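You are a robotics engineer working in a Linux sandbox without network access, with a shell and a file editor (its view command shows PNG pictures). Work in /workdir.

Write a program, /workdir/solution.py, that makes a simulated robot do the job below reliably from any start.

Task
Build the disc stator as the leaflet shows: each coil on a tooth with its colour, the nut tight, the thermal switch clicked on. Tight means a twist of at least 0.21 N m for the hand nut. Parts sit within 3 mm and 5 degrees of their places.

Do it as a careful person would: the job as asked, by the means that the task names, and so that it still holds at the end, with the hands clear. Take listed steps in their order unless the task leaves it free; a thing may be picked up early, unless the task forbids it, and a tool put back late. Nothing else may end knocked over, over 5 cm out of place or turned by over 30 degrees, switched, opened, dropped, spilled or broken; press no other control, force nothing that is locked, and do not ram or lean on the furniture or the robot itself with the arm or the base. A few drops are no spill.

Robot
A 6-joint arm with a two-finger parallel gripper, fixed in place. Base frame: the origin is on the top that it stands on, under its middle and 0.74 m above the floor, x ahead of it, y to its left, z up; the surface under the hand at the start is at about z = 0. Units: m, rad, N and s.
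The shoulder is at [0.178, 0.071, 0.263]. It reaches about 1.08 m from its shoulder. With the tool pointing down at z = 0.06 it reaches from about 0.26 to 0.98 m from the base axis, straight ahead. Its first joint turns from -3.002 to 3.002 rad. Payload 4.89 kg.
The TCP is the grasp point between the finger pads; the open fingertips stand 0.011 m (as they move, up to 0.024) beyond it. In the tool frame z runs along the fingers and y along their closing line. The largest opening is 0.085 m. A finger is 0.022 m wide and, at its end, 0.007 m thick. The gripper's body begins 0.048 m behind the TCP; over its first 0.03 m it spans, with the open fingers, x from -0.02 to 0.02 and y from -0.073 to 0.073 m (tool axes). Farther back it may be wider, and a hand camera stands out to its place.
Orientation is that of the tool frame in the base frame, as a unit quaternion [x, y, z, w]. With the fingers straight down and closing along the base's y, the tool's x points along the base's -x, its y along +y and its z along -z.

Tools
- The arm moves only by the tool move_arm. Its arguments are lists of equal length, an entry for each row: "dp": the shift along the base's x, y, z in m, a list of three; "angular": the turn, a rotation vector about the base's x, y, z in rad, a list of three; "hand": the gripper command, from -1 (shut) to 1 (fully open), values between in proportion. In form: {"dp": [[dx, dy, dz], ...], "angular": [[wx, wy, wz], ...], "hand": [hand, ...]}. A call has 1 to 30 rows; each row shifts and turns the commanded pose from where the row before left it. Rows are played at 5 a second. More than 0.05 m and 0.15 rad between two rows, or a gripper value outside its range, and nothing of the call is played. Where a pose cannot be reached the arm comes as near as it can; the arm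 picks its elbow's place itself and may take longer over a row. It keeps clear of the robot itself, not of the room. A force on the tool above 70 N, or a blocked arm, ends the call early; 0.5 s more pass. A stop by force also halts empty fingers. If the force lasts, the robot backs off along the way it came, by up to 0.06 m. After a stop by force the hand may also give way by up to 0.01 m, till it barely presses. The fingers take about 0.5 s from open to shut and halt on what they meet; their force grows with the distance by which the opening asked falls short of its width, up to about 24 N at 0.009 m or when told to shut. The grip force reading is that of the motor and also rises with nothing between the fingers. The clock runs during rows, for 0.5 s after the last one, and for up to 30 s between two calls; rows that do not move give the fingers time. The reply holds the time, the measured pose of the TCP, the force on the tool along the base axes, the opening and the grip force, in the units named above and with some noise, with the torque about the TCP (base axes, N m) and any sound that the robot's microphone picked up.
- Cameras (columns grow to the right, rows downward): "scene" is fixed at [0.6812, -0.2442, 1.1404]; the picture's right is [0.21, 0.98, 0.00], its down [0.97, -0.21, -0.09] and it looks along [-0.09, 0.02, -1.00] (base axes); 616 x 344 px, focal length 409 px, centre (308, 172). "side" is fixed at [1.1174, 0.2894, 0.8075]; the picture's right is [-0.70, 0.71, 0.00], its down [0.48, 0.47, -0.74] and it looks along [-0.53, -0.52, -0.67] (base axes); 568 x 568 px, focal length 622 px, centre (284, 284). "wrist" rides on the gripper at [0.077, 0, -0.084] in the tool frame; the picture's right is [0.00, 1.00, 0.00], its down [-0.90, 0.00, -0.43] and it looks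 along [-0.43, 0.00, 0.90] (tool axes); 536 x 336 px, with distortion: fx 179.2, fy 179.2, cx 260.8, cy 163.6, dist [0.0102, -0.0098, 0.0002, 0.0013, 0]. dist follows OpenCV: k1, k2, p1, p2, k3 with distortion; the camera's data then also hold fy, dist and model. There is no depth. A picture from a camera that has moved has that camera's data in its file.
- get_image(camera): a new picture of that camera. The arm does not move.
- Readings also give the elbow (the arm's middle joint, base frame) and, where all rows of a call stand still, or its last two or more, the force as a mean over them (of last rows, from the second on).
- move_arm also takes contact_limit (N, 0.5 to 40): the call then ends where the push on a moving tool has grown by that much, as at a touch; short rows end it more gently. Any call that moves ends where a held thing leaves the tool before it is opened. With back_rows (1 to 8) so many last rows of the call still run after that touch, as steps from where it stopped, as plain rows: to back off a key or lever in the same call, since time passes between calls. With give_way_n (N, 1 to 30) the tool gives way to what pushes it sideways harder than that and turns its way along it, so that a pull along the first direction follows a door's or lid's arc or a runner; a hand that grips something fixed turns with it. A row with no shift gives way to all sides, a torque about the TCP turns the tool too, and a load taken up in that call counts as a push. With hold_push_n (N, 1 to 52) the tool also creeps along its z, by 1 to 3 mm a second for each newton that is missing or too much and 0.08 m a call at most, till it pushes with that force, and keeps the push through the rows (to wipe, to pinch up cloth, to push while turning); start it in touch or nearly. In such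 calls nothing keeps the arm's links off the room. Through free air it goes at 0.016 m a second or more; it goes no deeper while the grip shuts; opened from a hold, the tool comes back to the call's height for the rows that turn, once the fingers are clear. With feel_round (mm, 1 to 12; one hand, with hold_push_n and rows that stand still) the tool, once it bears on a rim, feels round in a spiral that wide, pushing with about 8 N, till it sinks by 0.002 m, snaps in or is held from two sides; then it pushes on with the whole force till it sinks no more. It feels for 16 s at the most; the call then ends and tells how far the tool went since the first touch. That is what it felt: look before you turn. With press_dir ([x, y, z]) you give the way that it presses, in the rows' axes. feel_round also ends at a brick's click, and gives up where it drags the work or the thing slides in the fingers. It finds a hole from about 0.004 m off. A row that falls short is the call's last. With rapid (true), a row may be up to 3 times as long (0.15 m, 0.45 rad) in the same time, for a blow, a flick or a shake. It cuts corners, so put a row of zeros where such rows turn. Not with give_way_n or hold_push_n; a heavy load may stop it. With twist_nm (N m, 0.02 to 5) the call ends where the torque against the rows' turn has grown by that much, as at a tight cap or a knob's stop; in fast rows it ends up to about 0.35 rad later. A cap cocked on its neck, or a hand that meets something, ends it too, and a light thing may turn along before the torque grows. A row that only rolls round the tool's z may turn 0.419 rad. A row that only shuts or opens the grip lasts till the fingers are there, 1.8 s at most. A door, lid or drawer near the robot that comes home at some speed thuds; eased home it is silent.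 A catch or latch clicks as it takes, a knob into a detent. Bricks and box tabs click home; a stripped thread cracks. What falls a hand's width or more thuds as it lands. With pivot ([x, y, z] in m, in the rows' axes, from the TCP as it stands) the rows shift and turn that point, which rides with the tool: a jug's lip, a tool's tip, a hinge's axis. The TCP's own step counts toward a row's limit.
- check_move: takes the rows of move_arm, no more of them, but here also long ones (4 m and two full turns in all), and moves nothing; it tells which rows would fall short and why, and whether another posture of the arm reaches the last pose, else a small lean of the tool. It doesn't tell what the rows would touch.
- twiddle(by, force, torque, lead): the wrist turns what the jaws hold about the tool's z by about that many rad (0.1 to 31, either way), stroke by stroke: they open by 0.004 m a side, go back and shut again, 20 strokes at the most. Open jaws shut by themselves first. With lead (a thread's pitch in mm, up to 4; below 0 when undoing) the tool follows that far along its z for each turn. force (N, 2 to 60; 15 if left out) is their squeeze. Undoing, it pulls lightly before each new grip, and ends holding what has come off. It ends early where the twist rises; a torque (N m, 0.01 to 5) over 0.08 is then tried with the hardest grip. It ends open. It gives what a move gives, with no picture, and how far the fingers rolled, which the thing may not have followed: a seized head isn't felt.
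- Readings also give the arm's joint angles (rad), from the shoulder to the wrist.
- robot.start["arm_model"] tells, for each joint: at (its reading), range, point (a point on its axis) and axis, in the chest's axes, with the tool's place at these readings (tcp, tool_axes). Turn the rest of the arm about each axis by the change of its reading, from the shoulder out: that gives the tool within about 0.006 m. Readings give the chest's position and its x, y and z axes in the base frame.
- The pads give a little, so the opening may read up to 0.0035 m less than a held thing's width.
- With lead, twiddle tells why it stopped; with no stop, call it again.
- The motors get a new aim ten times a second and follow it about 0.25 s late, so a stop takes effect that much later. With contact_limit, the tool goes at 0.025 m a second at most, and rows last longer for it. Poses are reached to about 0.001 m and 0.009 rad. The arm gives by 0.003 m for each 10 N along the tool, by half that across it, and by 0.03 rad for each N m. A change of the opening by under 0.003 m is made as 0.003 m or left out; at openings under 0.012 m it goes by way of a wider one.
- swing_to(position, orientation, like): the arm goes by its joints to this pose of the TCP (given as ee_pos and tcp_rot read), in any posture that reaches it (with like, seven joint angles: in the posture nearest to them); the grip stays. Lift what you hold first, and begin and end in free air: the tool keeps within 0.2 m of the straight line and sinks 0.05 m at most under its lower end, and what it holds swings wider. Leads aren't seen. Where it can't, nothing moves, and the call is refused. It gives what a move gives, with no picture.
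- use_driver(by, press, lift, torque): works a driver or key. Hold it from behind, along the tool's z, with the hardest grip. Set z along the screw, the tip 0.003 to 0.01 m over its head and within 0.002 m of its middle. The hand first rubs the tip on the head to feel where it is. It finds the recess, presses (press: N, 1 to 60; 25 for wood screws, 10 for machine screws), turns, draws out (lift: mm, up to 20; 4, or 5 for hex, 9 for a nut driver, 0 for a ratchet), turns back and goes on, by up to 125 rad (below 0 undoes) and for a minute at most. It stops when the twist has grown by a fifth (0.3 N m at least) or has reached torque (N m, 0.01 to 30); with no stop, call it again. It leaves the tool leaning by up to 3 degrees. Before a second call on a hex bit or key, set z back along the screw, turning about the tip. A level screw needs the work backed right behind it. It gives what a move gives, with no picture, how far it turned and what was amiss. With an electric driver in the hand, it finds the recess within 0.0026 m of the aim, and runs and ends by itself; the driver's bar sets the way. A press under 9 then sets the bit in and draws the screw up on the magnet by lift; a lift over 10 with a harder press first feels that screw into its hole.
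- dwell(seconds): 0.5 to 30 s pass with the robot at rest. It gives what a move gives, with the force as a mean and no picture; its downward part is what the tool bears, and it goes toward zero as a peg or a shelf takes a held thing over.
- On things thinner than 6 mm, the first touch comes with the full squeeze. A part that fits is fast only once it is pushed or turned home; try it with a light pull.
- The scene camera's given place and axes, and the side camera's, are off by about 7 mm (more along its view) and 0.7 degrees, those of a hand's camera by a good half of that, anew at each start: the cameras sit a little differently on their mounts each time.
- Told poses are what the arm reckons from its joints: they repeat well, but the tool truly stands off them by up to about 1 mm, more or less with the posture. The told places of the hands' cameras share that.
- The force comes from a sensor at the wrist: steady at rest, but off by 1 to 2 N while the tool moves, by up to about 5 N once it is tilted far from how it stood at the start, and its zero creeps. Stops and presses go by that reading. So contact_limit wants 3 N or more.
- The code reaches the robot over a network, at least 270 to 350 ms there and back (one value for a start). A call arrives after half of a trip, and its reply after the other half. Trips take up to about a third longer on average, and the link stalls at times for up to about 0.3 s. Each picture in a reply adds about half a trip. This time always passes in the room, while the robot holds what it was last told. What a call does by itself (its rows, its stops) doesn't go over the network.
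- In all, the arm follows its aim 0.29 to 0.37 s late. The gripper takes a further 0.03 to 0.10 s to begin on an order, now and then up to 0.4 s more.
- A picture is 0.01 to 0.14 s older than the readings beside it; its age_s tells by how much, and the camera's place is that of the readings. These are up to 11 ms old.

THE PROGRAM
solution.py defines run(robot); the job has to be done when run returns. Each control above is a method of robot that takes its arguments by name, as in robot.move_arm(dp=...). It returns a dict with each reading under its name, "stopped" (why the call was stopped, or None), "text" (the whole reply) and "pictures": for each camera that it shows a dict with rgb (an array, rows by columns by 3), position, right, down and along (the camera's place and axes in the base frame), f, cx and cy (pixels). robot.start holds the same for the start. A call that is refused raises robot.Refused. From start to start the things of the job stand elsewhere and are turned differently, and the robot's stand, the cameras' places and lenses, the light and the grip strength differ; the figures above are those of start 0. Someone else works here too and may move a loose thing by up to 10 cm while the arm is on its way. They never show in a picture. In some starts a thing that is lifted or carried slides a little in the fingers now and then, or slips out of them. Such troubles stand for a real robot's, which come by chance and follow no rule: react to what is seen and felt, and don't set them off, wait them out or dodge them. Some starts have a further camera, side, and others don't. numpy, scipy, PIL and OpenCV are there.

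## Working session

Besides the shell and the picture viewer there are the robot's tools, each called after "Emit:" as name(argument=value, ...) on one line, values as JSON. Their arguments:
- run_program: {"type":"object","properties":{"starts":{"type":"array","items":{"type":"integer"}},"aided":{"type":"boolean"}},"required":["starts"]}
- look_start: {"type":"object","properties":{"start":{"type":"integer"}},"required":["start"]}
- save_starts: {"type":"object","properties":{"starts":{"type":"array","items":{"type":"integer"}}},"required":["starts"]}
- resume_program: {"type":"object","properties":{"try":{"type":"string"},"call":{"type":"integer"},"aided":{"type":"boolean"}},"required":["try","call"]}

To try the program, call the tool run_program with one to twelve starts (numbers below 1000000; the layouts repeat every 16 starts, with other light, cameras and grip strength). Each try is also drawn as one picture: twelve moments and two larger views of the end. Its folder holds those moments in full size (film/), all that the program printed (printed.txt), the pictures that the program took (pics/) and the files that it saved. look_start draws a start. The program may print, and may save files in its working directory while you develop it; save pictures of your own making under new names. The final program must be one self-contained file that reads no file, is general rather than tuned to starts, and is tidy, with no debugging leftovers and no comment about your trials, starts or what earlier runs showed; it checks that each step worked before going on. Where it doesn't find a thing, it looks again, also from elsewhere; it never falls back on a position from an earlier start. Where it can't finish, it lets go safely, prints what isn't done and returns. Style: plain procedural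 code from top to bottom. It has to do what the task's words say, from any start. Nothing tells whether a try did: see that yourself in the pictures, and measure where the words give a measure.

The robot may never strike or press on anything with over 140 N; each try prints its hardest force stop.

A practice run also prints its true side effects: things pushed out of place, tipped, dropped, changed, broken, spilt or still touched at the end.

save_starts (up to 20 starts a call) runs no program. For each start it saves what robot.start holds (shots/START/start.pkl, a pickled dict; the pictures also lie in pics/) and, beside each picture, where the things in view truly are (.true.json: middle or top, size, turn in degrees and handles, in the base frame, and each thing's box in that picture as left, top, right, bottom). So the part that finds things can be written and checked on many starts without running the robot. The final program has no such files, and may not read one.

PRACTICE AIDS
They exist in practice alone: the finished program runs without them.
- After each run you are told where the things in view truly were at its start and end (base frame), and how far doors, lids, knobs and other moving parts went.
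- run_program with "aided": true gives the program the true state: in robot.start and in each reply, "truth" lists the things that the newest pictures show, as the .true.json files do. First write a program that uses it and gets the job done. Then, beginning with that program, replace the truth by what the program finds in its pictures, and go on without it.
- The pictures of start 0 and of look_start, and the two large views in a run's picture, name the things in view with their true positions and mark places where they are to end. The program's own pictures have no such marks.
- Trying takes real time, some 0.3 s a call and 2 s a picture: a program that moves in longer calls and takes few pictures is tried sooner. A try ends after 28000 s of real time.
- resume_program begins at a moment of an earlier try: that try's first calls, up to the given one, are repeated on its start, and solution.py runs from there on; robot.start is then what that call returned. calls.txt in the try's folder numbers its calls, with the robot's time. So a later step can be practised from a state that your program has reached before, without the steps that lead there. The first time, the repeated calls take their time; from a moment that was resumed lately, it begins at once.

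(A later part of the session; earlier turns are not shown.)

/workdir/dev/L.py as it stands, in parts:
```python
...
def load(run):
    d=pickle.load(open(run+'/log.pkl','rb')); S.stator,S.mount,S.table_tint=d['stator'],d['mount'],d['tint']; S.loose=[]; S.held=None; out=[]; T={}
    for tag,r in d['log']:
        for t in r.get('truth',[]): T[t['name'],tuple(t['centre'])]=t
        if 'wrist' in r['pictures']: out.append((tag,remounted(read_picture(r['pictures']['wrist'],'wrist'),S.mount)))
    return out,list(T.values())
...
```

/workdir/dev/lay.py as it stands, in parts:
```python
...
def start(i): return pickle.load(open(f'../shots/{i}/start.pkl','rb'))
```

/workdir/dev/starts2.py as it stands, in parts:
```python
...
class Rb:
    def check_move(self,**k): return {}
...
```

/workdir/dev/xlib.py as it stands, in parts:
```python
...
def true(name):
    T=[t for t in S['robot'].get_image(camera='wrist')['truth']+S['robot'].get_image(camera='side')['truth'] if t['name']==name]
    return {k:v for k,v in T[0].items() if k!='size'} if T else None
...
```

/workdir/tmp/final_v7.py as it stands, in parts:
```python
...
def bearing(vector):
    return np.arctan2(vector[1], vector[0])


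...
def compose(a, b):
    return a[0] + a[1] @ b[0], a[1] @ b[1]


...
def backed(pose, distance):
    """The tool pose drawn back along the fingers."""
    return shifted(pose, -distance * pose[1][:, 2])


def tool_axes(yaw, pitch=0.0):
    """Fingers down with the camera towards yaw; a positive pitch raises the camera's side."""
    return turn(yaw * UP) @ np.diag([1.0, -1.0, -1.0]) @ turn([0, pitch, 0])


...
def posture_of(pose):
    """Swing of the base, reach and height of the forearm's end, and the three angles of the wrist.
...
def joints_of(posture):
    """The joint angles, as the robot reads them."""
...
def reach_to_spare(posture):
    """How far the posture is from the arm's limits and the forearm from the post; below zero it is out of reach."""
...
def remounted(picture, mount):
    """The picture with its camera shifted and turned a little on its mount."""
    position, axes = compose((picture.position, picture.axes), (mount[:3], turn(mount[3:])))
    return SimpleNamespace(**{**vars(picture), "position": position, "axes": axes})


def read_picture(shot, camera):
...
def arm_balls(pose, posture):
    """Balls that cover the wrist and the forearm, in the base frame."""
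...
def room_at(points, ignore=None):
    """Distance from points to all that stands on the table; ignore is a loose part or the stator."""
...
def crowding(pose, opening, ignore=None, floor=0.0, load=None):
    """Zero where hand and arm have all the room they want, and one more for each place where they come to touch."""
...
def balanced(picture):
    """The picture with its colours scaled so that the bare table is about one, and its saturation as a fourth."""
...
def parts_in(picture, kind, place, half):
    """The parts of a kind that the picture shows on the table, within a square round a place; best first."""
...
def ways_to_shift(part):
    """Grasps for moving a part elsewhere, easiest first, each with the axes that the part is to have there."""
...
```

```bash
cd /workdir; cat src/c_*.py; cat src/z_log.py; cat dev/shim.py
```

```text
# ---------------------------------------------------------------- the stator

def on_stator(x, y, z):
    return S.stator[0] + S.stator[1] @ [x, y, z]


def dot_places(centre, yaw):
    return np.array([[centre[0], centre[1], TOOTH_TOP] + DOT_RING * heading(yaw + angle) for angle in TOOTH_ANGLES])


def spot_stator(picture):
    """Score and pose of the best ring of nine coloured dots; the holder lies in the gap that faces a plate's edge."""
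    step = 0.0025
    points = square(0.9, step) + [0.3, -0.1, TOOTH_TOP]
    pixels = project(picture, points)
    rgb = sample(picture.rgb, pixels)
    colour = rgb / (np.abs(cv2.blur(rgb, (41, 41))) + 4)
    colour = np.linalg.norm(colour - colour.mean(2, keepdims=True), axis=2) * in_view(picture, pixels)
    colour = np.minimum(colour, 0.5)
    patch = square(0.08, step)
    disc = np.float32(np.linalg.norm(patch, axis=2) < 0.08)
    mean, mean_square = (cv2.filter2D(image, -1, disc / disc.sum()) for image in (colour, colour ** 2))
    spread = np.sqrt(np.maximum(mean_square - mean ** 2, 0) + 0.02 ** 2) * np.sqrt(disc.sum())
    rings = []
    for phase in np.arange(10) * 2 * PI / 90:
        gaps = np.linalg.norm(patch[:, :, None, :2] - dot_places(STILL, phase)[:, :2], axis=3).min(2)
        template = np.exp(-(gaps / DOT_RADIUS) ** 4)
        template = np.float32((template - (template * disc).sum() / disc.sum()) * disc)
        scores = cv2.filter2D(colour, -1, template / np.linalg.norm(template)) / spread
        rings.append((scores.max(), points.reshape(-1, 3)[scores.argmax()] * [1, 1, 0], phase))
    score, centre, phase = max(rings, key=lambda ring: ring[0])

    def plate_contrast(yaw):
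        rim = np.vstack([np.linspace([1, -1, 0], [1, 1, 0], 21) @ turn((yaw + k * PI / 2) * UP).T for k in range(4)])
        pixels = [project(picture, centre + PLATE_TOP * UP + (PLATE_HALF + gap) * rim) for gap in (-0.006, 0.007)]
        inside, outside = (sample(picture.rgb, side)[:, 1] for side in pixels)
        return np.sum((outside - inside) / (np.abs(outside + inside) + 8) * in_view(picture, pixels[1]))

    return score, (centre, turn(max(phase + np.arange(9) * 2 * PI / 9, key=plate_contrast) * UP))


def dot_pixel(picture, place):
    """Where the middle of the coloured dot near a place shows in the picture, or None."""
    patch = square(0.011, 0.0005)
    for _ in range(4):
        pixels = project(picture, place + patch)
        colour = np.ptp(sample(picture.rgb, pixels), axis=2)
        low, high = np.percentile(colour, [25, 92])
        if high - low < 10 or not in_view(picture, pixels).all():
            return None
        weight = np.clip(2 * (colour - low) / (high - low) - 0.5, 0, 1) * (np.linalg.norm(patch, axis=2) < 0.011)
        place = place + np.average(patch.reshape(-1, 3), axis=0, weights=weight.ravel() + 1e-9)
    radius = 0.0005 * np.sqrt(weight.sum() / PI)
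    return project(picture, place) if abs(radius - DOT_RADIUS) < 0.0015 else None


def calibrate(pictures):
    """Fits the stator's pose and the wrist camera's mount to the dots; returns the share of dots that agree."""
    guess = np.array([*S.stator[0][:2], bearing(S.stator[1][:, 0]), 0, 0, 0, 0, 0, 0])

    def misses(values):
        shown = np.array([project(remounted(picture, values[3:]), dot_places(values, values[2]))
                          for picture in pictures])
        return np.concatenate([np.nan_to_num(shown - found).ravel(), values[3:] / 0.03])

    for _ in range(3):
        found = np.full((len(pictures), 9, 2), np.nan)
        for view, picture in enumerate(pictures):
            for tooth, place in enumerate(dot_places(guess, guess[2])):
                pixel = dot_pixel(remounted(picture, guess[3:]), place)
                if pixel is not None:
                    found[view, tooth] = pixel
        guess = least_squares(misses, guess, loss="soft_l1", f_scale=0.5).x
    S.stator, S.mount = (np.array([*guess[:2], 0]), turn(guess[2] * UP)), guess[3:]
    errors = np.linalg.norm(misses(guess)[:-6].reshape(found.shape), axis=2)
    return np.mean((errors < 1) & ~np.isnan(found[..., 0]))


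def tints_at(pictures, points):
    """The median tint of each group of points, over the pictures that show them."""
    tints = []
    for picture in pictures:
        pixels = project(picture, points)
        tints.append(np.where(in_view(picture, pixels)[..., None], tint(sample(picture.rgb, pixels)), np.nan))
    return np.nanmedian(np.concatenate(tints, axis=1), axis=1)


def find_stator():
    """Finds the stator, sets the wrist camera right on its dots, and reads the colour of each tooth."""
    for swing in (None, -1.1, -0.7, -0.3, 0.1, 0.5):
        if swing is not None:
            raised = np.array([*here()[0][:2], 0.42]), here()[1]
            with suppress(Setback):
                glide(raised, pose_of([swing, 0.4, *posture_of(raised)[2:]]))
        S.mount = np.zeros(6)
        score, pose = max((spot_stator(take_picture(camera)) for camera in ("scene", "wrist")), key=lambda s: s[0])
        if score < 0.55:
            continue
        S.stator = pose
        score, pose = spot_stator(look_at(on_stator(0, 0, TOOTH_TOP), 0.3))
        if score < 0.55:
            continue
        S.stator = pose
        outwards = bearing(pose[0] - SHOULDER)
        pictures = [look_at(on_stator(0, 0, TOOTH_TOP), distance, outwards + yaw, pitch) for distance, yaw, pitch in
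                    ((0.26, 1.0, 0.0), (0.17, 1.8, 0.1), (0.2, 2.6, -0.15), (0.16, 3.4, 0.2), (0.24, 4.2, 0.3),
                     (0.18, 5.0, 0.0))]
        if calibrate(pictures) < 0.6:
            continue
        pictures = [remounted(picture, S.mount) for picture in pictures]
        ring = np.array([[on_stator(*0.17 * heading(angle)) for angle in np.linspace(-2, 2, 60)]])
        S.table_tint = tints_at(pictures, ring)[0]
        dots = dot_places(S.stator[0], bearing(S.stator[1][:, 0]))[:, None] + square(0.002, 0.002).reshape(-1, 3)
        S.colours = [max(COILS, key=lambda coil: np.dot(dot, TINTS[coil]) / np.linalg.norm(TINTS[coil]))
                     for dot in tints_at(pictures, dots) - S.table_tint]
        if all(S.colours.count(coil) == 3 for coil in COILS):
            return
    raise Unfinished("the stator was not found")


import pickle
np.set_printoptions(precision=4, suppress=True, linewidth=200)
LOG = open('log.txt', 'w'); REC = []; TRUTH = {}
def fmt(x):
    if isinstance(x, (float, np.floating)): return f'{x:.4g}'
    if isinstance(x, np.ndarray) and x.ndim == 1: return '[' + ' '.join(f'{v:.4f}'.rstrip('0') if abs(x).max() < 1.2 else f'{v:.2f}' for v in x) + ']'
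    if isinstance(x, (list, tuple)): return '(' + ' '.join(fmt(v) for v in x) + ')'
    return str(x).replace('\n', '')
def log(*a):
    print(f"{S.now['clock']:.0f} c{Spy.n} p{len(REC)-1}", *[fmt(x) for x in a], file=LOG, flush=True)
class Spy:
    n = 0
    def __init__(self, r): self.r = r; self.start = r.start; self.Refused = r.Refused
    def __getattr__(self, name):
        def call(**k):
            rep = getattr(self.r, name)(**k); Spy.n += 1
            if name == 'get_image':
                import inspect
                REC.append(dict(pic=rep['pictures'], truth=rep.get('truth'), now={a: b for a, b in S.now.items() if a not in ('pictures', 'truth')}, held=None if S.held is None else dict(vars(S.held)), by=[f.function for f in inspect.stack()[2:6]]))
            elif name == 'move_arm' and (rep['stopped'] and not any(o in k for o in ('contact_limit', 'twist_nm', 'hold_push_n')) or 'heard' in rep['text'] or 'out of reach' in rep['text']):
                log('!!', rep['stopped'], [l for l in rep['text'].split('\n') if 'heard' in l or 'reach' in l], np.array(rep['ee_pos']))
            elif name == 'check_move' and rep.get('would fall short'): log('short', str(rep['would fall short'])[:150])
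            return rep
        return call
real_run = run
def run(robot):
    try:
        real_run(Spy(robot))
    finally:
        pickle.dump(dict(rec=REC, **{a: getattr(S, b, None) for a, b in (('stator', 'stator'), ('mount', 'mount'), ('tint', 'table_tint'), ('colours', 'colours'))}), open('rec.pkl', 'wb'))
import sys,pickle,glob
d=pickle.load(open(glob.glob(f'/workdir/runs/{sys.argv[1]}*')[0]+'/rec.pkl','rb'))
open('/workdir/src/z_r.py','w').write(f'''
def find_stator():
    S.stator=(np.array({d['stator'][0].tolist()}),np.array({d['stator'][1].tolist()})); S.mount=np.array({d['mount'].tolist()}); S.table_tint=np.array({d['tint'].tolist()}); S.colours={d['colours']}
''')
open('/workdir/src/z_r.py','a').write(f'''
_fit_all=fit_all
def fit_all(kind):
    if list(SIZES).index(kind) < {sys.argv[2]}: S.filled[kind]=seats_for(kind)
    else: _fit_all(kind)
''')
```

```bash
cd /workdir; python3 -c "
import cv2,json,numpy as np
names=['214','223','229','234','245','248','259','262','266','275']
ims=[]
for n in names:
    im=cv2.imread(f'runs/068_start71/pics/{n}_wrist.png'); j=json.load(open(f'runs/068_start71/pics/{n}_wrist.json'))
    print(n, np.round(j['position'],3), np.round(j['along'],2))
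    cv2.putText(im,n,(5,20),0,0.7,(0,255,255),2); ims.append(im)
ims+= [np.zeros_like(ims[0])]*2
cv2.imwrite('tmp/m.png', np.vstack([np.hstack(ims[i:i+3]) for i in range(0,12,3)]))
"; ls runs/ | grep -E "start71$|start7$|start23$|start55$"; ls runs/033_start71
```

```text
214 [ 0.454 -0.579  0.229] [-0.23 -0.36 -0.9 ]
223 [ 0.16  -0.4    0.181] [-0.24 -0.35 -0.9 ]
229 [ 0.194 -0.452  0.286] [-0.13 -0.31 -0.94]
234 [-0.097 -0.46   0.198] [-0.36  0.34 -0.87]
245 [ 0.148 -0.471  0.286] [ 0.32 -0.13 -0.94]
248 [-0.06  -0.43   0.394] [-0.14  0.06 -0.99]
259 [ 0.18  -0.449  0.286] [ 0.01 -0.33 -0.94]
262 [-0.061 -0.43   0.395] [-0.14  0.06 -0.99]
266 [-0.051 -0.516  0.261] [-0.32  0.31 -0.9 ]
275 [-0.212 -0.423  0.232] [-0.06  0.05 -1.  ]
013_start23
017_start23
018_start7
019_start7
032_start55
033_start71
068_start71
calls.txt
film
film.png
log.txt
pics
printed.txt
rec.pkl
solution.py
```

View /workdir/tmp/m.png

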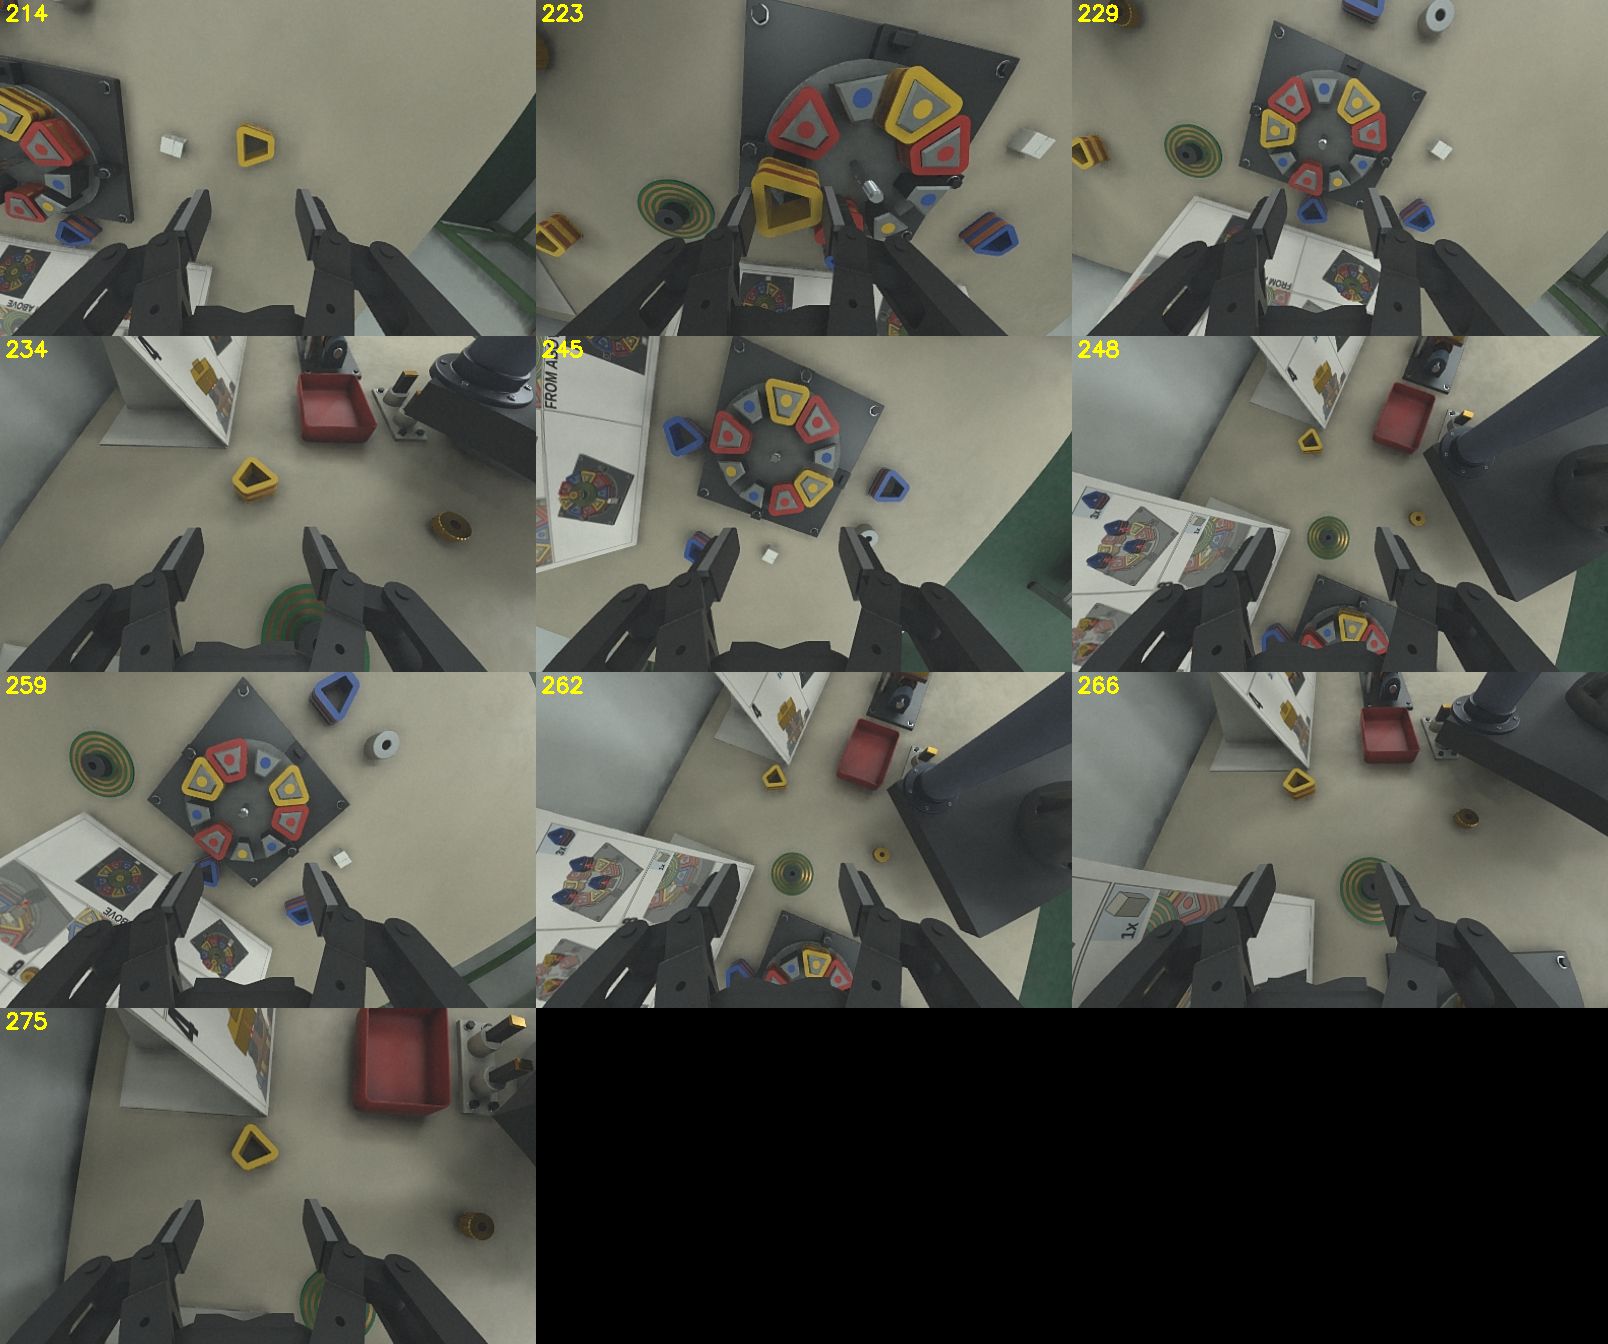

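```bash
cd /workdir; cat > solution.py <<'EOF'
import numpy as np
def run(robot):
    s=robot.start
    print({k:v for k,v in s.items() if k not in ('pictures','arm_model','truth','text')})
    print(s.get('text'))
    print(s.get('arm_model'))
    for c in ('scene','side'):
        try: robot.get_image(camera=c)
        except Exception as e: print(e)
EOF
```

```text
(no output)
```

Emit:
resume_program(try="068_start71", call=239)

```text
start 71: the program ran to its end; ended at 420 s after 2 calls; force stops 0; side effects: none; picture: runs/069_start71/film.png
truly, at the start (base frame, m): red coil middle [0.253, -0.217, 0.012], turned 159.0 degrees; yellow coil middle [0.413, -0.644, 0.012], turned 147.0 degrees; blue coil middle [0.262, -0.698, 0.012], turned 114.0 degrees; red coil middle [0.568, -0.677, 0.012], turned 180.0 degrees; yellow coil middle [0.407, -0.525, 0.012], turned -38.0 degrees; blue coil middle [0.281, -0.361, 0.012], turned -134.0 degrees; red coil middle [0.47, -0.819, 0.012], turned -159.0 degrees; yellow coil middle [-0.195, -0.375, 0.012], turned 89.0 degrees; blue coil middle [0.092, -0.61, 0.012], turned 2.0 degrees; centre bush middle [0.35, -0.419, 0.012], turned 35.0 degrees; connection board middle [-0.042, -0.442, 0.009], turned -131.0 degrees; hand nut middle [-0.006, -0.255, 0.008], turned -130.0 degrees; thermal switch middle [0.323, -0.589, 0.008], turned -143.0 degrees; leaflet middle [-0.006, -0.724, 0.133], turned 135.0 degrees
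truly, at the end (base frame, m): red coil middle [0.225, -0.514, 0.034], turned -15.0 degrees; yellow coil middle [0.116, -0.464, 0.034], turned 145.0 degrees; blue coil middle [0.262, -0.698, 0.012], turned 114.0 degrees; red coil middle [0.123, -0.542, 0.034], turned -134.0 degrees; yellow coil middle [0.222, -0.473, 0.034], turned 25.0 degrees; blue coil middle [0.281, -0.361, 0.012], turned -134.0 degrees; red coil middle [0.15, -0.44, 0.034], turned 105.0 degrees; yellow coil middle [-0.247, -0.4, 0.012], turned 92.0 degrees; blue coil middle [0.092, -0.61, 0.012], turned 2.0 degrees; centre bush middle [0.35, -0.419, 0.012], turned 35.0 degrees; connection board middle [-0.042, -0.442, 0.009], turned -131.0 degrees; hand nut middle [-0.006, -0.255, 0.008], turned -130.0 degrees; thermal switch middle [0.323, -0.589, 0.008], turned -143.0 degrees; scrap tray middle [-0.219, -0.184, 0.015], turned 135.0 degrees; leaflet middle [-0.487, -0.275, 0.133], turned 135.0 degrees; new carbon brush middle [-0.122, -0.118, 0.029], turned 135.0 degrees
{'stopped': 'stopped in row 2: the arm was blocked (forearm on something outside); the commanded pose is now the measured one', 'clock': 419.3, 'ee_pos': [-0.2062, -0.4322, 0.0993], 'tcp_rot': [0.334, 0.906, 0.083, -0.245], 'force': [0.5, 0.5, 0.5], 'moment': [-0.11, 0.04, -0.01], 'opening': 0.0676, 'finger_force': 0.0, 'joint angles': [-2.15, 0.831, 0.0, 1.419, -0.949, -2.089, 1.712], 'elbow': [-0.1059, -0.266, 0.5501], "joints allow a turn about the tool's z of": [1.222, -4.712], 'the forearm leant on something, up to 24 N': '', 'chest position': [-0.0001, -0.0, 0.2629], 'chest axes': [[1.0, 0.0, 0.0], [0.0, 1.0, 0.0], [0.0, 0.0, 1.0]], 'stops so far': 1, 'stopped in row 2': 'the arm was blocked (forearm on something outside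); the commanded pose is now the measured one'}
clock: 419.3
ee_pos: [-0.2062, -0.4322, 0.0993]
tcp_rot: [0.334, 0.906, 0.083, -0.245]
force: [0.5, 0.5, 0.5]
moment: [-0.11, 0.04, -0.01]
opening: 0.0676
finger_force: 0.0
joint angles: [-2.15, 0.831, 0.0, 1.419, -0.949, -2.089, 1.712]
elbow: [-0.1059, -0.266, 0.5501]
joints allow a turn about the tool's z of: [1.222, -4.712]
the forearm leant on something, up to 24 N
chest position: [-0.0001, -0.0, 0.2629]
chest axes: [[1.0, 0.0, 0.0], [0.0, 1.0, 0.0], [0.0, 0.0, 1.0]]
stops so far: 1
stopped in row 2: the arm was blocked (forearm on something outside); the commanded pose is now the measured one
{'at': [-1.99875, 0.11222, 0.0, 1.69087, 1.80293, 1.57097, -1.99875], 'range': [[-2.96706, 2.96706], [-1.65806, 1.95477], [0.0, 0.0], [0.03491, 2.86234], [-1.15192, 4.76475], [-2.96706, 2.96706], [-3.05433, 3.05433]], 'point': [[0.06, 0.0, 0.0], [0.1856, -0.0573, 0.0], [0.1856, -0.0573, 0.0], [0.0466, -0.0462, 0.4224], [-0.1117, -0.3933, 0.3321], [0.0039, -0.446, 0.3321], [-0.0376, -0.5369, 0.2321]], 'axis': [[0.0, 0.0, 1.0], [0.9098, -0.415, 0.0], [0.0, 0.0, 0.0], [0.9098, -0.415, 0.0], [-0.9098, 0.415, 0.0], [0.415, 0.9098, 0.0001], [-0.0001, 0.0002, -1.0]], 'slides': [False, False, False, False, False, False, False], 'tcp': [-0.0377, -0.5369, 0.0901], 'tool_axes': [[-1.0, 0.0, 0.0001], [0.0, 1.0, 0.0002], [-0.0001, 0.0002, -1.0]]}
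```

```bash
cd /workdir; ls runs/069_start71/pics runs/069_start71/film; cat > /tmp/p.py <<'EOF'
import sys,pickle,numpy as np
sys.path.insert(0,'/workdir/tmp')
import final_v7 as m
from scipy.spatial.transform import Rotation as R
np.set_printoptions(precision=3,suppress=True,linewidth=200)
d=pickle.load(open('/workdir/runs/033_start71/rec.pkl','rb'))
S=m.S; S.stator=d['stator']; S.loose=[]; S.wrist=-1; S.held=None
print(S.stator)
pose=(np.array([-0.2062, -0.4322, 0.0993]),R.from_quat([0.334, 0.906, 0.083, -0.245]).as_matrix())
p=m.posture_of(pose); print(p,m.joints_of(p),m.reach_to_spare(p))
b=m.arm_balls(pose,p)
print(np.c_[b,(b[:,:3]-S.stator[0])@S.stator[1],m.room_at(b[:,:3])-b[:,3]])
print(m.crowding(pose,0.0676))
print(pose[1])
EOF
python3 /tmp/p.py
```

```text
runs/069_start71/film:
00_0s.png
01_28s.png
02_53s.png
03_86s.png
04_108s.png
05_143s.png
06_170s.png
07_213s.png
08_254s.png
09_315s.png
10_373s.png
11_420s.png

runs/069_start71/pics:
278_scene.json
278_scene.png
279_side.json
279_side.png
(array([ 0.166, -0.498,  0.   ]), array([[ 0.704, -0.71 ,  0.   ],
       [ 0.71 ,  0.704,  0.   ],
       [ 0.   ,  0.   ,  1.   ]]))
[-2.15   0.619  0.04   3.2   -2.091  1.714] [-2.15   0.832  0.     1.417 -0.95  -2.091  1.714] 0.014339962905125084
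[[-0.112 -0.508  0.309  0.06   0.03  -0.203  0.191  0.309  0.101]
 [-0.167 -0.592  0.303  0.06   0.03  -0.301  0.17   0.303  0.015]
 [-0.279 -0.519  0.303  0.06   0.03  -0.328  0.302  0.303  0.004]
 [-0.237 -0.455  0.365  0.045  0.01  -0.253  0.317  0.365  0.103]
 [-0.195 -0.391  0.426  0.045  0.01  -0.179  0.332  0.426  0.171]]
1.0195105663722452
[[-0.657  0.646 -0.389]
 [ 0.565  0.763  0.314]
 [ 0.5   -0.013 -0.866]]
```

View /workdir/runs/069_start71/film.png

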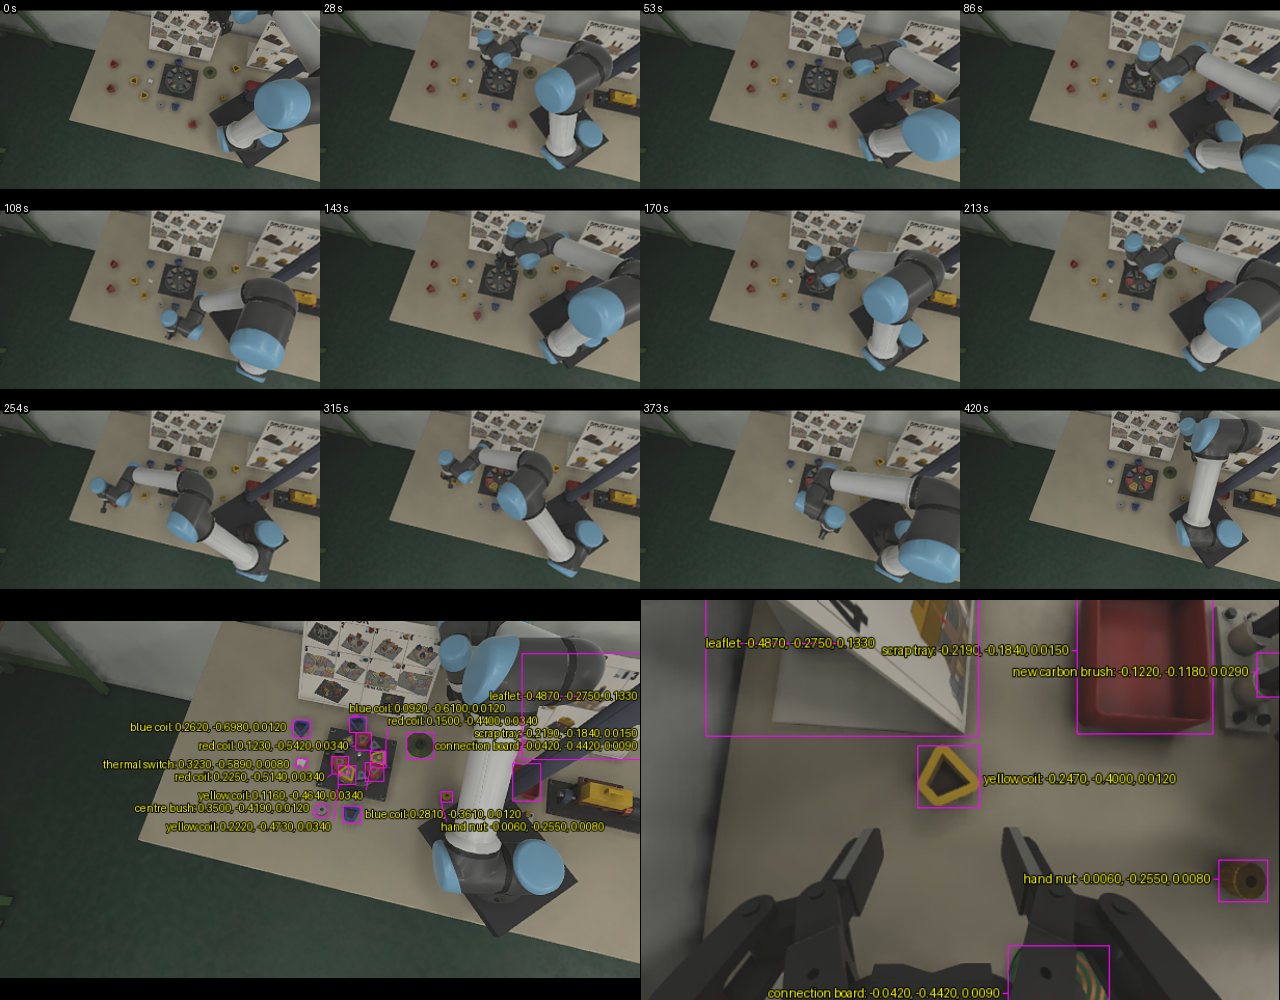

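```bash
cd /workdir; cp tmp/final_v7.py solution.py; python3 -c "
import cv2,numpy as np
a=cv2.imread('runs/069_start71/pics/278_scene.png'); b=cv2.imread('runs/069_start71/pics/279_side.png')
a=cv2.resize(a,None,fx=1.6,fy=1.6); b=cv2.resize(b,None,fx=1.2,fy=1.2)
h=max(a.shape[0],b.shape[0]); o=np.zeros((h,a.shape[1]+b.shape[1],3),np.uint8); o[:a.shape[0],:a.shape[1]]=a; o[:b.shape[0],a.shape[1]:]=b
cv2.imwrite('tmp/m.png',o)"; cat src/d_*.py | head -150
```

```text
# ---------------------------------------------------------------- seeing the parts

def edges(points, normals, contrast, saturation=0.0):
    """Rows of point, normal and the weights of colours and saturation whose sum falls by about one at the edge."""
    return np.hstack([points, normals, np.tile([*contrast, saturation], (len(points), 1))])


def circle(radius, height, contrast, count=32):
    normals = np.array([heading(angle) for angle in np.arange(count) * 2 * PI / count])
    return edges(radius * normals + height * UP, normals, contrast)


def polygon(corners, offset, contrast):
    """The sides of a counter-clockwise polygon round the origin, moved outwards by an offset."""
    sides = []
    for a, b in zip(corners, np.roll(corners, -1, axis=0)):
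        normal = np.cross(b - a, UP) / np.linalg.norm(b - a)
        sides.append(edges(np.linspace(a, b, 12)[1:-1] + offset * normal, np.tile(normal, (10, 1)), contrast))
    return np.vstack(sides)


def hull_of(kind):
    """Points round both faces of a part, about its middle."""
    x, y, z = np.array(SIZES[kind]) / 2
    if kind in COILS:
        rim = polygon(COIL_HOLE, COIL_WALL, STILL)[:, :3]
    elif kind == SWITCH:
        rim = np.array([[-x, y, 0], [-x, -y, 0], [x, -y, 0], [x, y, 0]])
    else:
        rim = circle(x, 0.0, STILL)[:, :3]
    return np.vstack([rim + z * UP, rim - z * UP])


def depth_of(kind, axes):
    """How far a part with these axes reaches below its middle."""
    return -(hull_of(kind) @ axes[2]).min()


def on_side(axes):
    return abs(axes[2, 2]) < 0.5


def turned_over(axes):
    return axes * [1, -1, -1]


def levelled(kind, pose):
    """The pose without the lean that a part has when it rests partly on something else."""
    position, axes = pose
    normal = axes[:, np.argmax(np.abs(axes[2])) if kind == SWITCH else 2]
    if kind != SWITCH and on_side(axes):
        return pose
    lean = np.arccos(min(abs(normal[2]), 1.0))
    return position, turn(np.sign(normal[2]) * np.cross(normal, UP) / np.sinc(lean / PI)) @ axes


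def silhouette(kind, axes, sight):
    points = hull_of(kind) @ axes.T
    flat = points[:, :2] - points[:, 2:] * sight[:2] / sight[2]
    order = cv2.convexHull(np.float32(flat * 1000), returnPoints=False).ravel()
    order = np.append(order, order[0])
    steps = np.diff(flat[order], axis=0)
    lengths = np.append(0, np.cumsum(np.linalg.norm(steps, axis=1)))
    marks = (np.arange(48) + 0.5) / 48 * lengths[-1]
    normals = [heading(bearing(steps[k]) - PI / 2) for k in np.searchsorted(lengths, marks) - 1]
    points = np.column_stack([np.interp(marks, lengths, line) for line in points[order].T])
    return edges(points, normals, (-10, 0, 10)) if kind == BUSH else edges(points, normals, (0, 0, 0), 4.0)


def outline(kind, axes, sight):
    """The edges by which a part is known, about its middle, when it lies with these axes and is seen along sight."""
    top, contrast = SIZES[kind][2] / 2, np.array(CONTRASTS[kind])
    if kind != SWITCH and on_side(axes):
        return silhouette(kind, axes, sight)
    if kind != SWITCH and axes[2, 2] < 0:
        axes = turned_over(axes)
    if kind in COILS:
        hole = COIL_HOLE + top * UP
        rows = np.vstack([polygon(hole, COIL_WALL, contrast), polygon(hole, 0.0, -contrast)])
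    elif kind == BOARD:
        rings = [circle(radius, 0.003 - top, contrast * side, 12)
                 for radius, side in ((0.0288, -1), (0.0326, 1), (0.0368, -1), (0.0406, 1))]
        rows = np.vstack([circle(0.0448, 0.003 - top, -contrast - 0.25, 64)] + rings)
    elif kind == SWITCH:
        order = np.roll([0, 1, 2], 2 - np.argmax(np.abs(axes[2])))
        x, y, top = np.array(SIZES[kind])[order] / 2
        axes = axes[:, order] if axes[2, order[2]] > 0 else turned_over(axes[:, order])
        rows = polygon(np.array([[-x, y, top], [-x, -y, top], [x, -y, top], [x, y, top]]), 0.0, contrast)
        facing = rows[:, 3:6] @ axes.T @ sight < -0.1 * np.linalg.norm(sight)
        rows = np.vstack([rows, rows[facing] * [1, 1, -1, 1, 1, 1, 0.5, 0.5, 0.5, 0.5]])
    else:
        hole = -contrast / 2 - 0.5 if kind == NUT else [-0.8, -0.8, -0.8]
        rows = np.vstack([circle(SIZES[kind][0] / 2 - 0.0005, top, contrast), circle(0.0052, top, hole, 16)])
    return np.hstack([rows[:, :3] @ axes.T, rows[:, 3:6] @ axes.T, rows[:, 6:]])


def table_share(picture, points):
    """The share of some points at which the picture shows bare table."""
    pixels = project(picture, points)
    return np.mean(is_table(sample(picture.tints, pixels)) & in_view(picture, pixels))


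def search(picture, kind, pose, half, most=1):
    """Likely poses of a part within a square round a pose, at its height and with any turn about the upright."""
    sight = pose[0] - picture.position
    step = max(0.001, 0.9 * np.linalg.norm(sight) / picture.focal[0])
    reach = int((spread_of(kind) + 0.01) / step) + 3
    level = np.median(outline(kind, pose[1], sight)[:, 2])
    grid = square(half + reach * step, step) + pose[0]
    plan = cv2.GaussianBlur(sample(picture.layers, project(picture, grid + level * UP)), (0, 0), 0.6)
    yaws = np.arange(30 if kind in COILS else 15 if kind == SWITCH or on_side(pose[1]) else 1) * PI / 15
    scores = []
    for yaw in yaws:
        rows = outline(kind, turn(yaw * UP) @ pose[1], sight)
        flat = rows[:, :2] + (level - rows[:, 2:3]) * sight[:2] / sight[2]
        template = np.zeros((2 * reach + 1, 2 * reach + 1, 4), np.float32)
        for side in (-1, 1):
            x, y = np.rint(flat / step + 1.1 * side * rows[:, 3:5]).clip(-reach, reach).astype(int).T + reach
            np.add.at(template, (y, x), -side * rows[:, 6:] / len(rows))
        scores.append(cv2.matchTemplate(plan, template, cv2.TM_CCORR))
    best, which = np.max(scores, axis=0), np.argmax(scores, axis=0)
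    peaks = np.argwhere((best == cv2.dilate(best, np.ones((reach // 2, reach // 2)))) & (best > 0.15))
    peaks = sorted(peaks, key=lambda peak: -best[tuple(peak)])[:most]
    return [(grid[y + reach, x + reach], turn(yaws[which[y, x]] * UP) @ pose[1]) for y, x in peaks]


def refine(pictures, kind, pose, freedom):
    """Fits a part's outline to the edges in some pictures; returns the pose and the share of the outline found."""
    outlines = [outline(kind, pose[1], pose[0] - picture.position) for picture in pictures]
    sources = np.repeat(np.arange(len(pictures)), [len(rows) for rows in outlines])
    freedom = np.array(freedom) * [1, 1, 1, 1, 1, kind not in ROUND or on_side(pose[1])]
    contrasts, offsets = np.vstack(outlines)[:, None, 6:], np.arange(-16, 17) / 4

    def moved(values):
        return pose[0] + (values * freedom)[:3], turn((values * freedom)[3:])

    def shown(values, outwards=0.0):
        position, rotation = moved(values)
        return np.vstack([project(picture, position + (rows[:, :3] + outwards * rows[:, 3:6]) @ rotation.T)
                          for picture, rows in zip(pictures, outlines)])

    def misses(values):
        return np.append(((shown(values) - found) * normals).sum(1) * strong, 0.3 * values)

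    values = np.zeros(6)
    for nearness in (4.0, 2.5, 1.5):
        pixels = shown(values)
        normals = shown(values, 0.0005) - pixels
```

View /workdir/tmp/m.png

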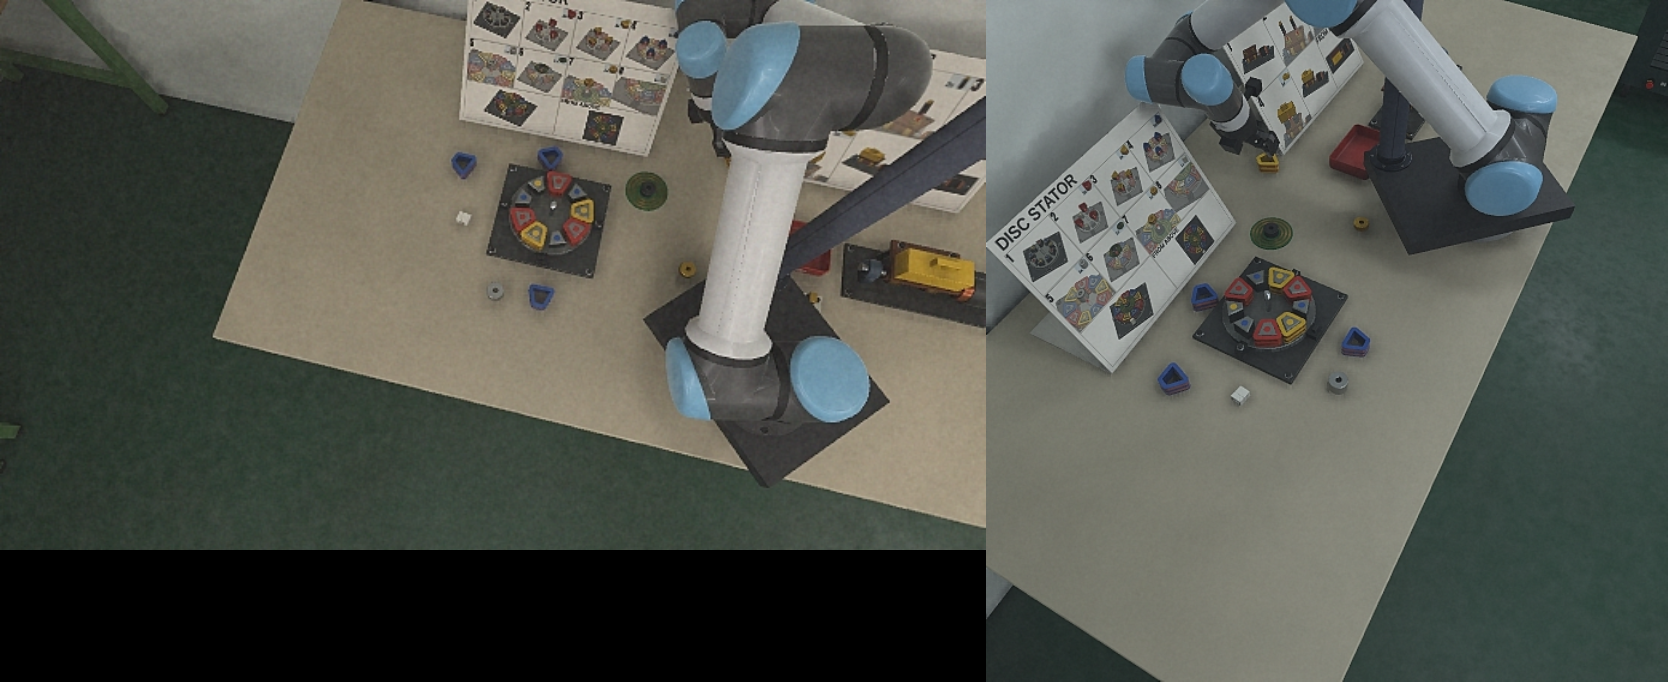

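```bash
cd /workdir; cat > /tmp/p.py <<'EOF'
import sys,pickle,numpy as np,json,glob
sys.path.insert(0,'/workdir/tmp')
import final_v7 as m
from scipy.spatial.transform import Rotation as R
np.set_printoptions(precision=3,suppress=True,linewidth=200)
d=pickle.load(open('/workdir/runs/033_start71/rec.pkl','rb'))
S=m.S; S.stator=d['stator']; S.wrist=-1; S.held=None
S.now=dict(ee_pos=[-0.2062, -0.4322, 0.0993],tcp_rot=[0.334, 0.906, 0.083, -0.245],opening=0.0676); S.opening=0.0676
for yaw in (92+90,92-90,92,92+180):
    pass
import cv2
sys.path.insert(0,'/workdir/dev')
j=json.load(open('/workdir/runs/068_start71/pics/275_wrist.json')); j['rgb']=cv2.imread('/workdir/runs/068_start71/pics/275_wrist.png')[...,::-1]
S.table_tint=d['tint']; S.mount=d['mount']; S.loose=[]
pic=m.balanced(m.remounted(m.read_picture(j,'wrist'),S.mount))
part=m.parts_in(pic,'yellow coil',np.array([-0.247,-0.4,0]),0.04)[0]
print(part.pose[0],np.degrees(m.bearing(part.pose[1][:,0])))
S.loose=[part]
for cost,g,rest in m.ways_to_shift(part):
    pose=m.compose(part.pose,g.pose); p=m.posture_of(pose); b=m.arm_balls(pose,p)
    print(round(cost,2),np.degrees(g.pitch).round(),g.width,np.degrees(m.bearing(pose[1][:,0])).round(),m.room_at(b[:,:3])-b[:,3],p,round(m.reach_to_spare(p),3))
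# any orientation with the tip in the hole
best=[]
for az in np.radians(np.arange(0,360,5)):
  for tilt in np.radians(np.arange(0,61,2.5)):
    ax=m.tool_axes(az,tilt); 
    for tipz in (0.003,0.012):
      pose=m.backed((part.pose[0]*[1,1,0]+tipz*m.UP,ax),0.022)
      ps=[m.posture_of(m.backed(pose,k)) for k in (0,0.05,0.11)]
      for p in ps: p[5]=0
      sp=min(m.reach_to_spare(p) for p in ps)
      if sp>0:
        b=m.arm_balls(pose,ps[0]); best.append(((m.room_at(b[:,:3])-b[:,3]).min(),np.degrees(az),np.degrees(tilt),tipz,sp))
best.sort(reverse=True); print(np.array(best[:10]))
f=glob.glob('/workdir/shots/*/pics/*scene.true.json')
print(len(f))
for n in (7,23,71):
  for ff in glob.glob(f'/workdir/shots/{n}/pics/*.true.json'):
    t=json.load(open(ff)); t=t if isinstance(t,list) else t.get('things',t)
    print([x for x in t if 'leaflet' in str(x)][:2]); break
EOF
python3 /tmp/p.py
cat > solution.py <<'EOF'
import numpy as np
from scipy.spatial.transform import Rotation as R
def run(robot):
    z=R.from_quat(robot.start['tcp_rot']).as_matrix()[:,2]
    for name,d in (('up',[0,0,1]),('back',-z),('left',[0.837,-0.547,0]),('out',[-0.547,-0.837,0]),('in',[0.547,0.837,0])):
        r=robot.check_move(dp=[list(0.02*np.array(d))]*10,angular=[[0,0,0]]*10,hand=[1]*10)
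        print(name,r['text'][:420].replace('\n',' | '))
EOF
```

```text
[-0.247 -0.4    0.012] 92.45895529310319
7.91 30.0 0.053 140.0 [ 0.06  -0.025 -0.013  0.071  0.165] [-2.231  0.604 -0.029  3.159 -2.094  1.605] 0.032
8.01 -30.0 0.053 -40.0 [ 0.06  -0.025 -0.013  0.071  0.165] [-2.231  0.604 -0.029  3.159 -2.094 -1.536] 0.032
16.22 40.0 0.053 140.0 [ 0.05  -0.037  0.011  0.049  0.142] [-2.16   0.616 -0.06   3.226 -2.265  1.702] 0.053
17.01 -40.0 0.053 -40.0 [ 0.05  -0.037  0.011  0.049  0.142] [-2.16   0.616 -0.06   3.226 -2.265 -1.439] 0.053
[[  0.08  180.     60.      0.012   0.005]
 [  0.075 180.     60.      0.003   0.011]
 [  0.074 180.     57.5     0.003   0.005]
 [  0.074 180.     55.      0.003   0.   ]
 [  0.056 175.     52.5     0.012   0.005]
 [  0.056 175.     55.      0.012   0.01 ]
 [  0.056 175.     57.5     0.012   0.016]
 [  0.055 175.     60.      0.012   0.021]
 [  0.052 175.     50.      0.003   0.003]
 [  0.051 175.     52.5     0.003   0.01 ]]
102
[]
[{'name': 'leaflet', 'centre': [-0.006, -0.724, 0.133], 'size': [0.42, 0.193, 0.265], 'yaw': 135.0, 'tilt': 0, 'foot_top_z': [0.0, 0.265], 'box': [-46, -46, 276, 165]}]
[{'name': 'leaflet', 'centre': [-0.006, -0.724, 0.133], 'size': [0.42, 0.193, 0.265], 'yaw': 135.0, 'tilt': 0, 'foot_top_z': [0.0, 0.265], 'box': [-2, -46, 270, 257]}]
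```

Emit:
resume_program(try="068_start71", call=239)

```text
start 71: the program ran to its end; ended at 421 s after 5 calls; force stops 0; side effects: none; picture: runs/070_start71/film.png
truly, at the start (base frame, m): red coil middle [0.253, -0.217, 0.012], turned 159.0 degrees; yellow coil middle [0.413, -0.644, 0.012], turned 147.0 degrees; blue coil middle [0.262, -0.698, 0.012], turned 114.0 degrees; red coil middle [0.568, -0.677, 0.012], turned 180.0 degrees; yellow coil middle [0.407, -0.525, 0.012], turned -38.0 degrees; blue coil middle [0.281, -0.361, 0.012], turned -134.0 degrees; red coil middle [0.47, -0.819, 0.012], turned -159.0 degrees; yellow coil middle [-0.195, -0.375, 0.012], turned 89.0 degrees; blue coil middle [0.092, -0.61, 0.012], turned 2.0 degrees; centre bush middle [0.35, -0.419, 0.012], turned 35.0 degrees; connection board middle [-0.042, -0.442, 0.009], turned -131.0 degrees; hand nut middle [-0.006, -0.255, 0.008], turned -130.0 degrees; thermal switch middle [0.323, -0.589, 0.008], turned -143.0 degrees; leaflet middle [-0.006, -0.724, 0.133], turned 135.0 degrees
truly, at the end (base frame, m): red coil middle [0.225, -0.514, 0.034], turned -15.0 degrees; yellow coil middle [0.116, -0.464, 0.034], turned 145.0 degrees; blue coil middle [0.262, -0.698, 0.012], turned 114.0 degrees; red coil middle [0.123, -0.542, 0.034], turned -134.0 degrees; yellow coil middle [0.222, -0.473, 0.034], turned 25.0 degrees; blue coil middle [0.281, -0.361, 0.012], turned -134.0 degrees; red coil middle [0.15, -0.44, 0.034], turned 105.0 degrees; yellow coil middle [-0.247, -0.4, 0.012], turned 92.0 degrees; blue coil middle [0.092, -0.61, 0.012], turned 2.0 degrees; centre bush middle [0.35, -0.419, 0.012], turned 35.0 degrees; connection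 board middle [-0.042, -0.442, 0.009], turned -131.0 degrees; hand nut middle [-0.006, -0.255, 0.008], turned -130.0 degrees; thermal switch middle [0.323, -0.589, 0.008], turned -143.0 degrees; scrap tray middle [-0.219, -0.184, 0.015], turned 135.0 degrees; leaflet middle [-0.487, -0.275, 0.133], turned 135.0 degrees; new carbon brush middle [-0.122, -0.118, 0.029], turned 135.0 degrees
up would fall short: row 2, 3, 4, 5, 6, 7, 8, 9, 10 (row 2: the arm would meet the robot's body; short by 0.02 m and 0.0 rad; no clear posture reaches the last pose from here; it does with the tool turned by [0.0, 0.489, 0.175] rad about the base axes)
back would fall short: row 5, 6, 7, 8, 9, 10 (row 5: joint 4 at its end (1 is at the shoulder); short by 0.01 m and 0.0 rad; no clear posture reaches the last pose from here; it does with the tool turned by [-0.175, 0.14, 0.122] rad about the base axes)
left would fall short: row 8, 9, 10 (row 8: joint 4 at its end (1 is at the shoulder); short by 0.021 m and 0.0 rad; another posture of the arm reaches the last pose)
out would fall short: row 6, 7, 8, 9, 10 (row 6: joint 4 at its end (1 is at the shoulder); short by 0.021 m and 0.0 rad; another posture of the arm reaches the last pose)
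in would fall short: row 1, 2, 3, 4, 5, 6, 7, 8, 9, 10 (row 1: the arm would meet the robot's body; short by 0.004 m and 0.0 rad; no clear posture reaches the last pose from here; it does with the tool turned by [0.175, 0.192, 0.0] rad about the base axes)
```

```bash
cd /workdir; cp tmp/final_v7.py solution.py
```

```text
(no output)
```

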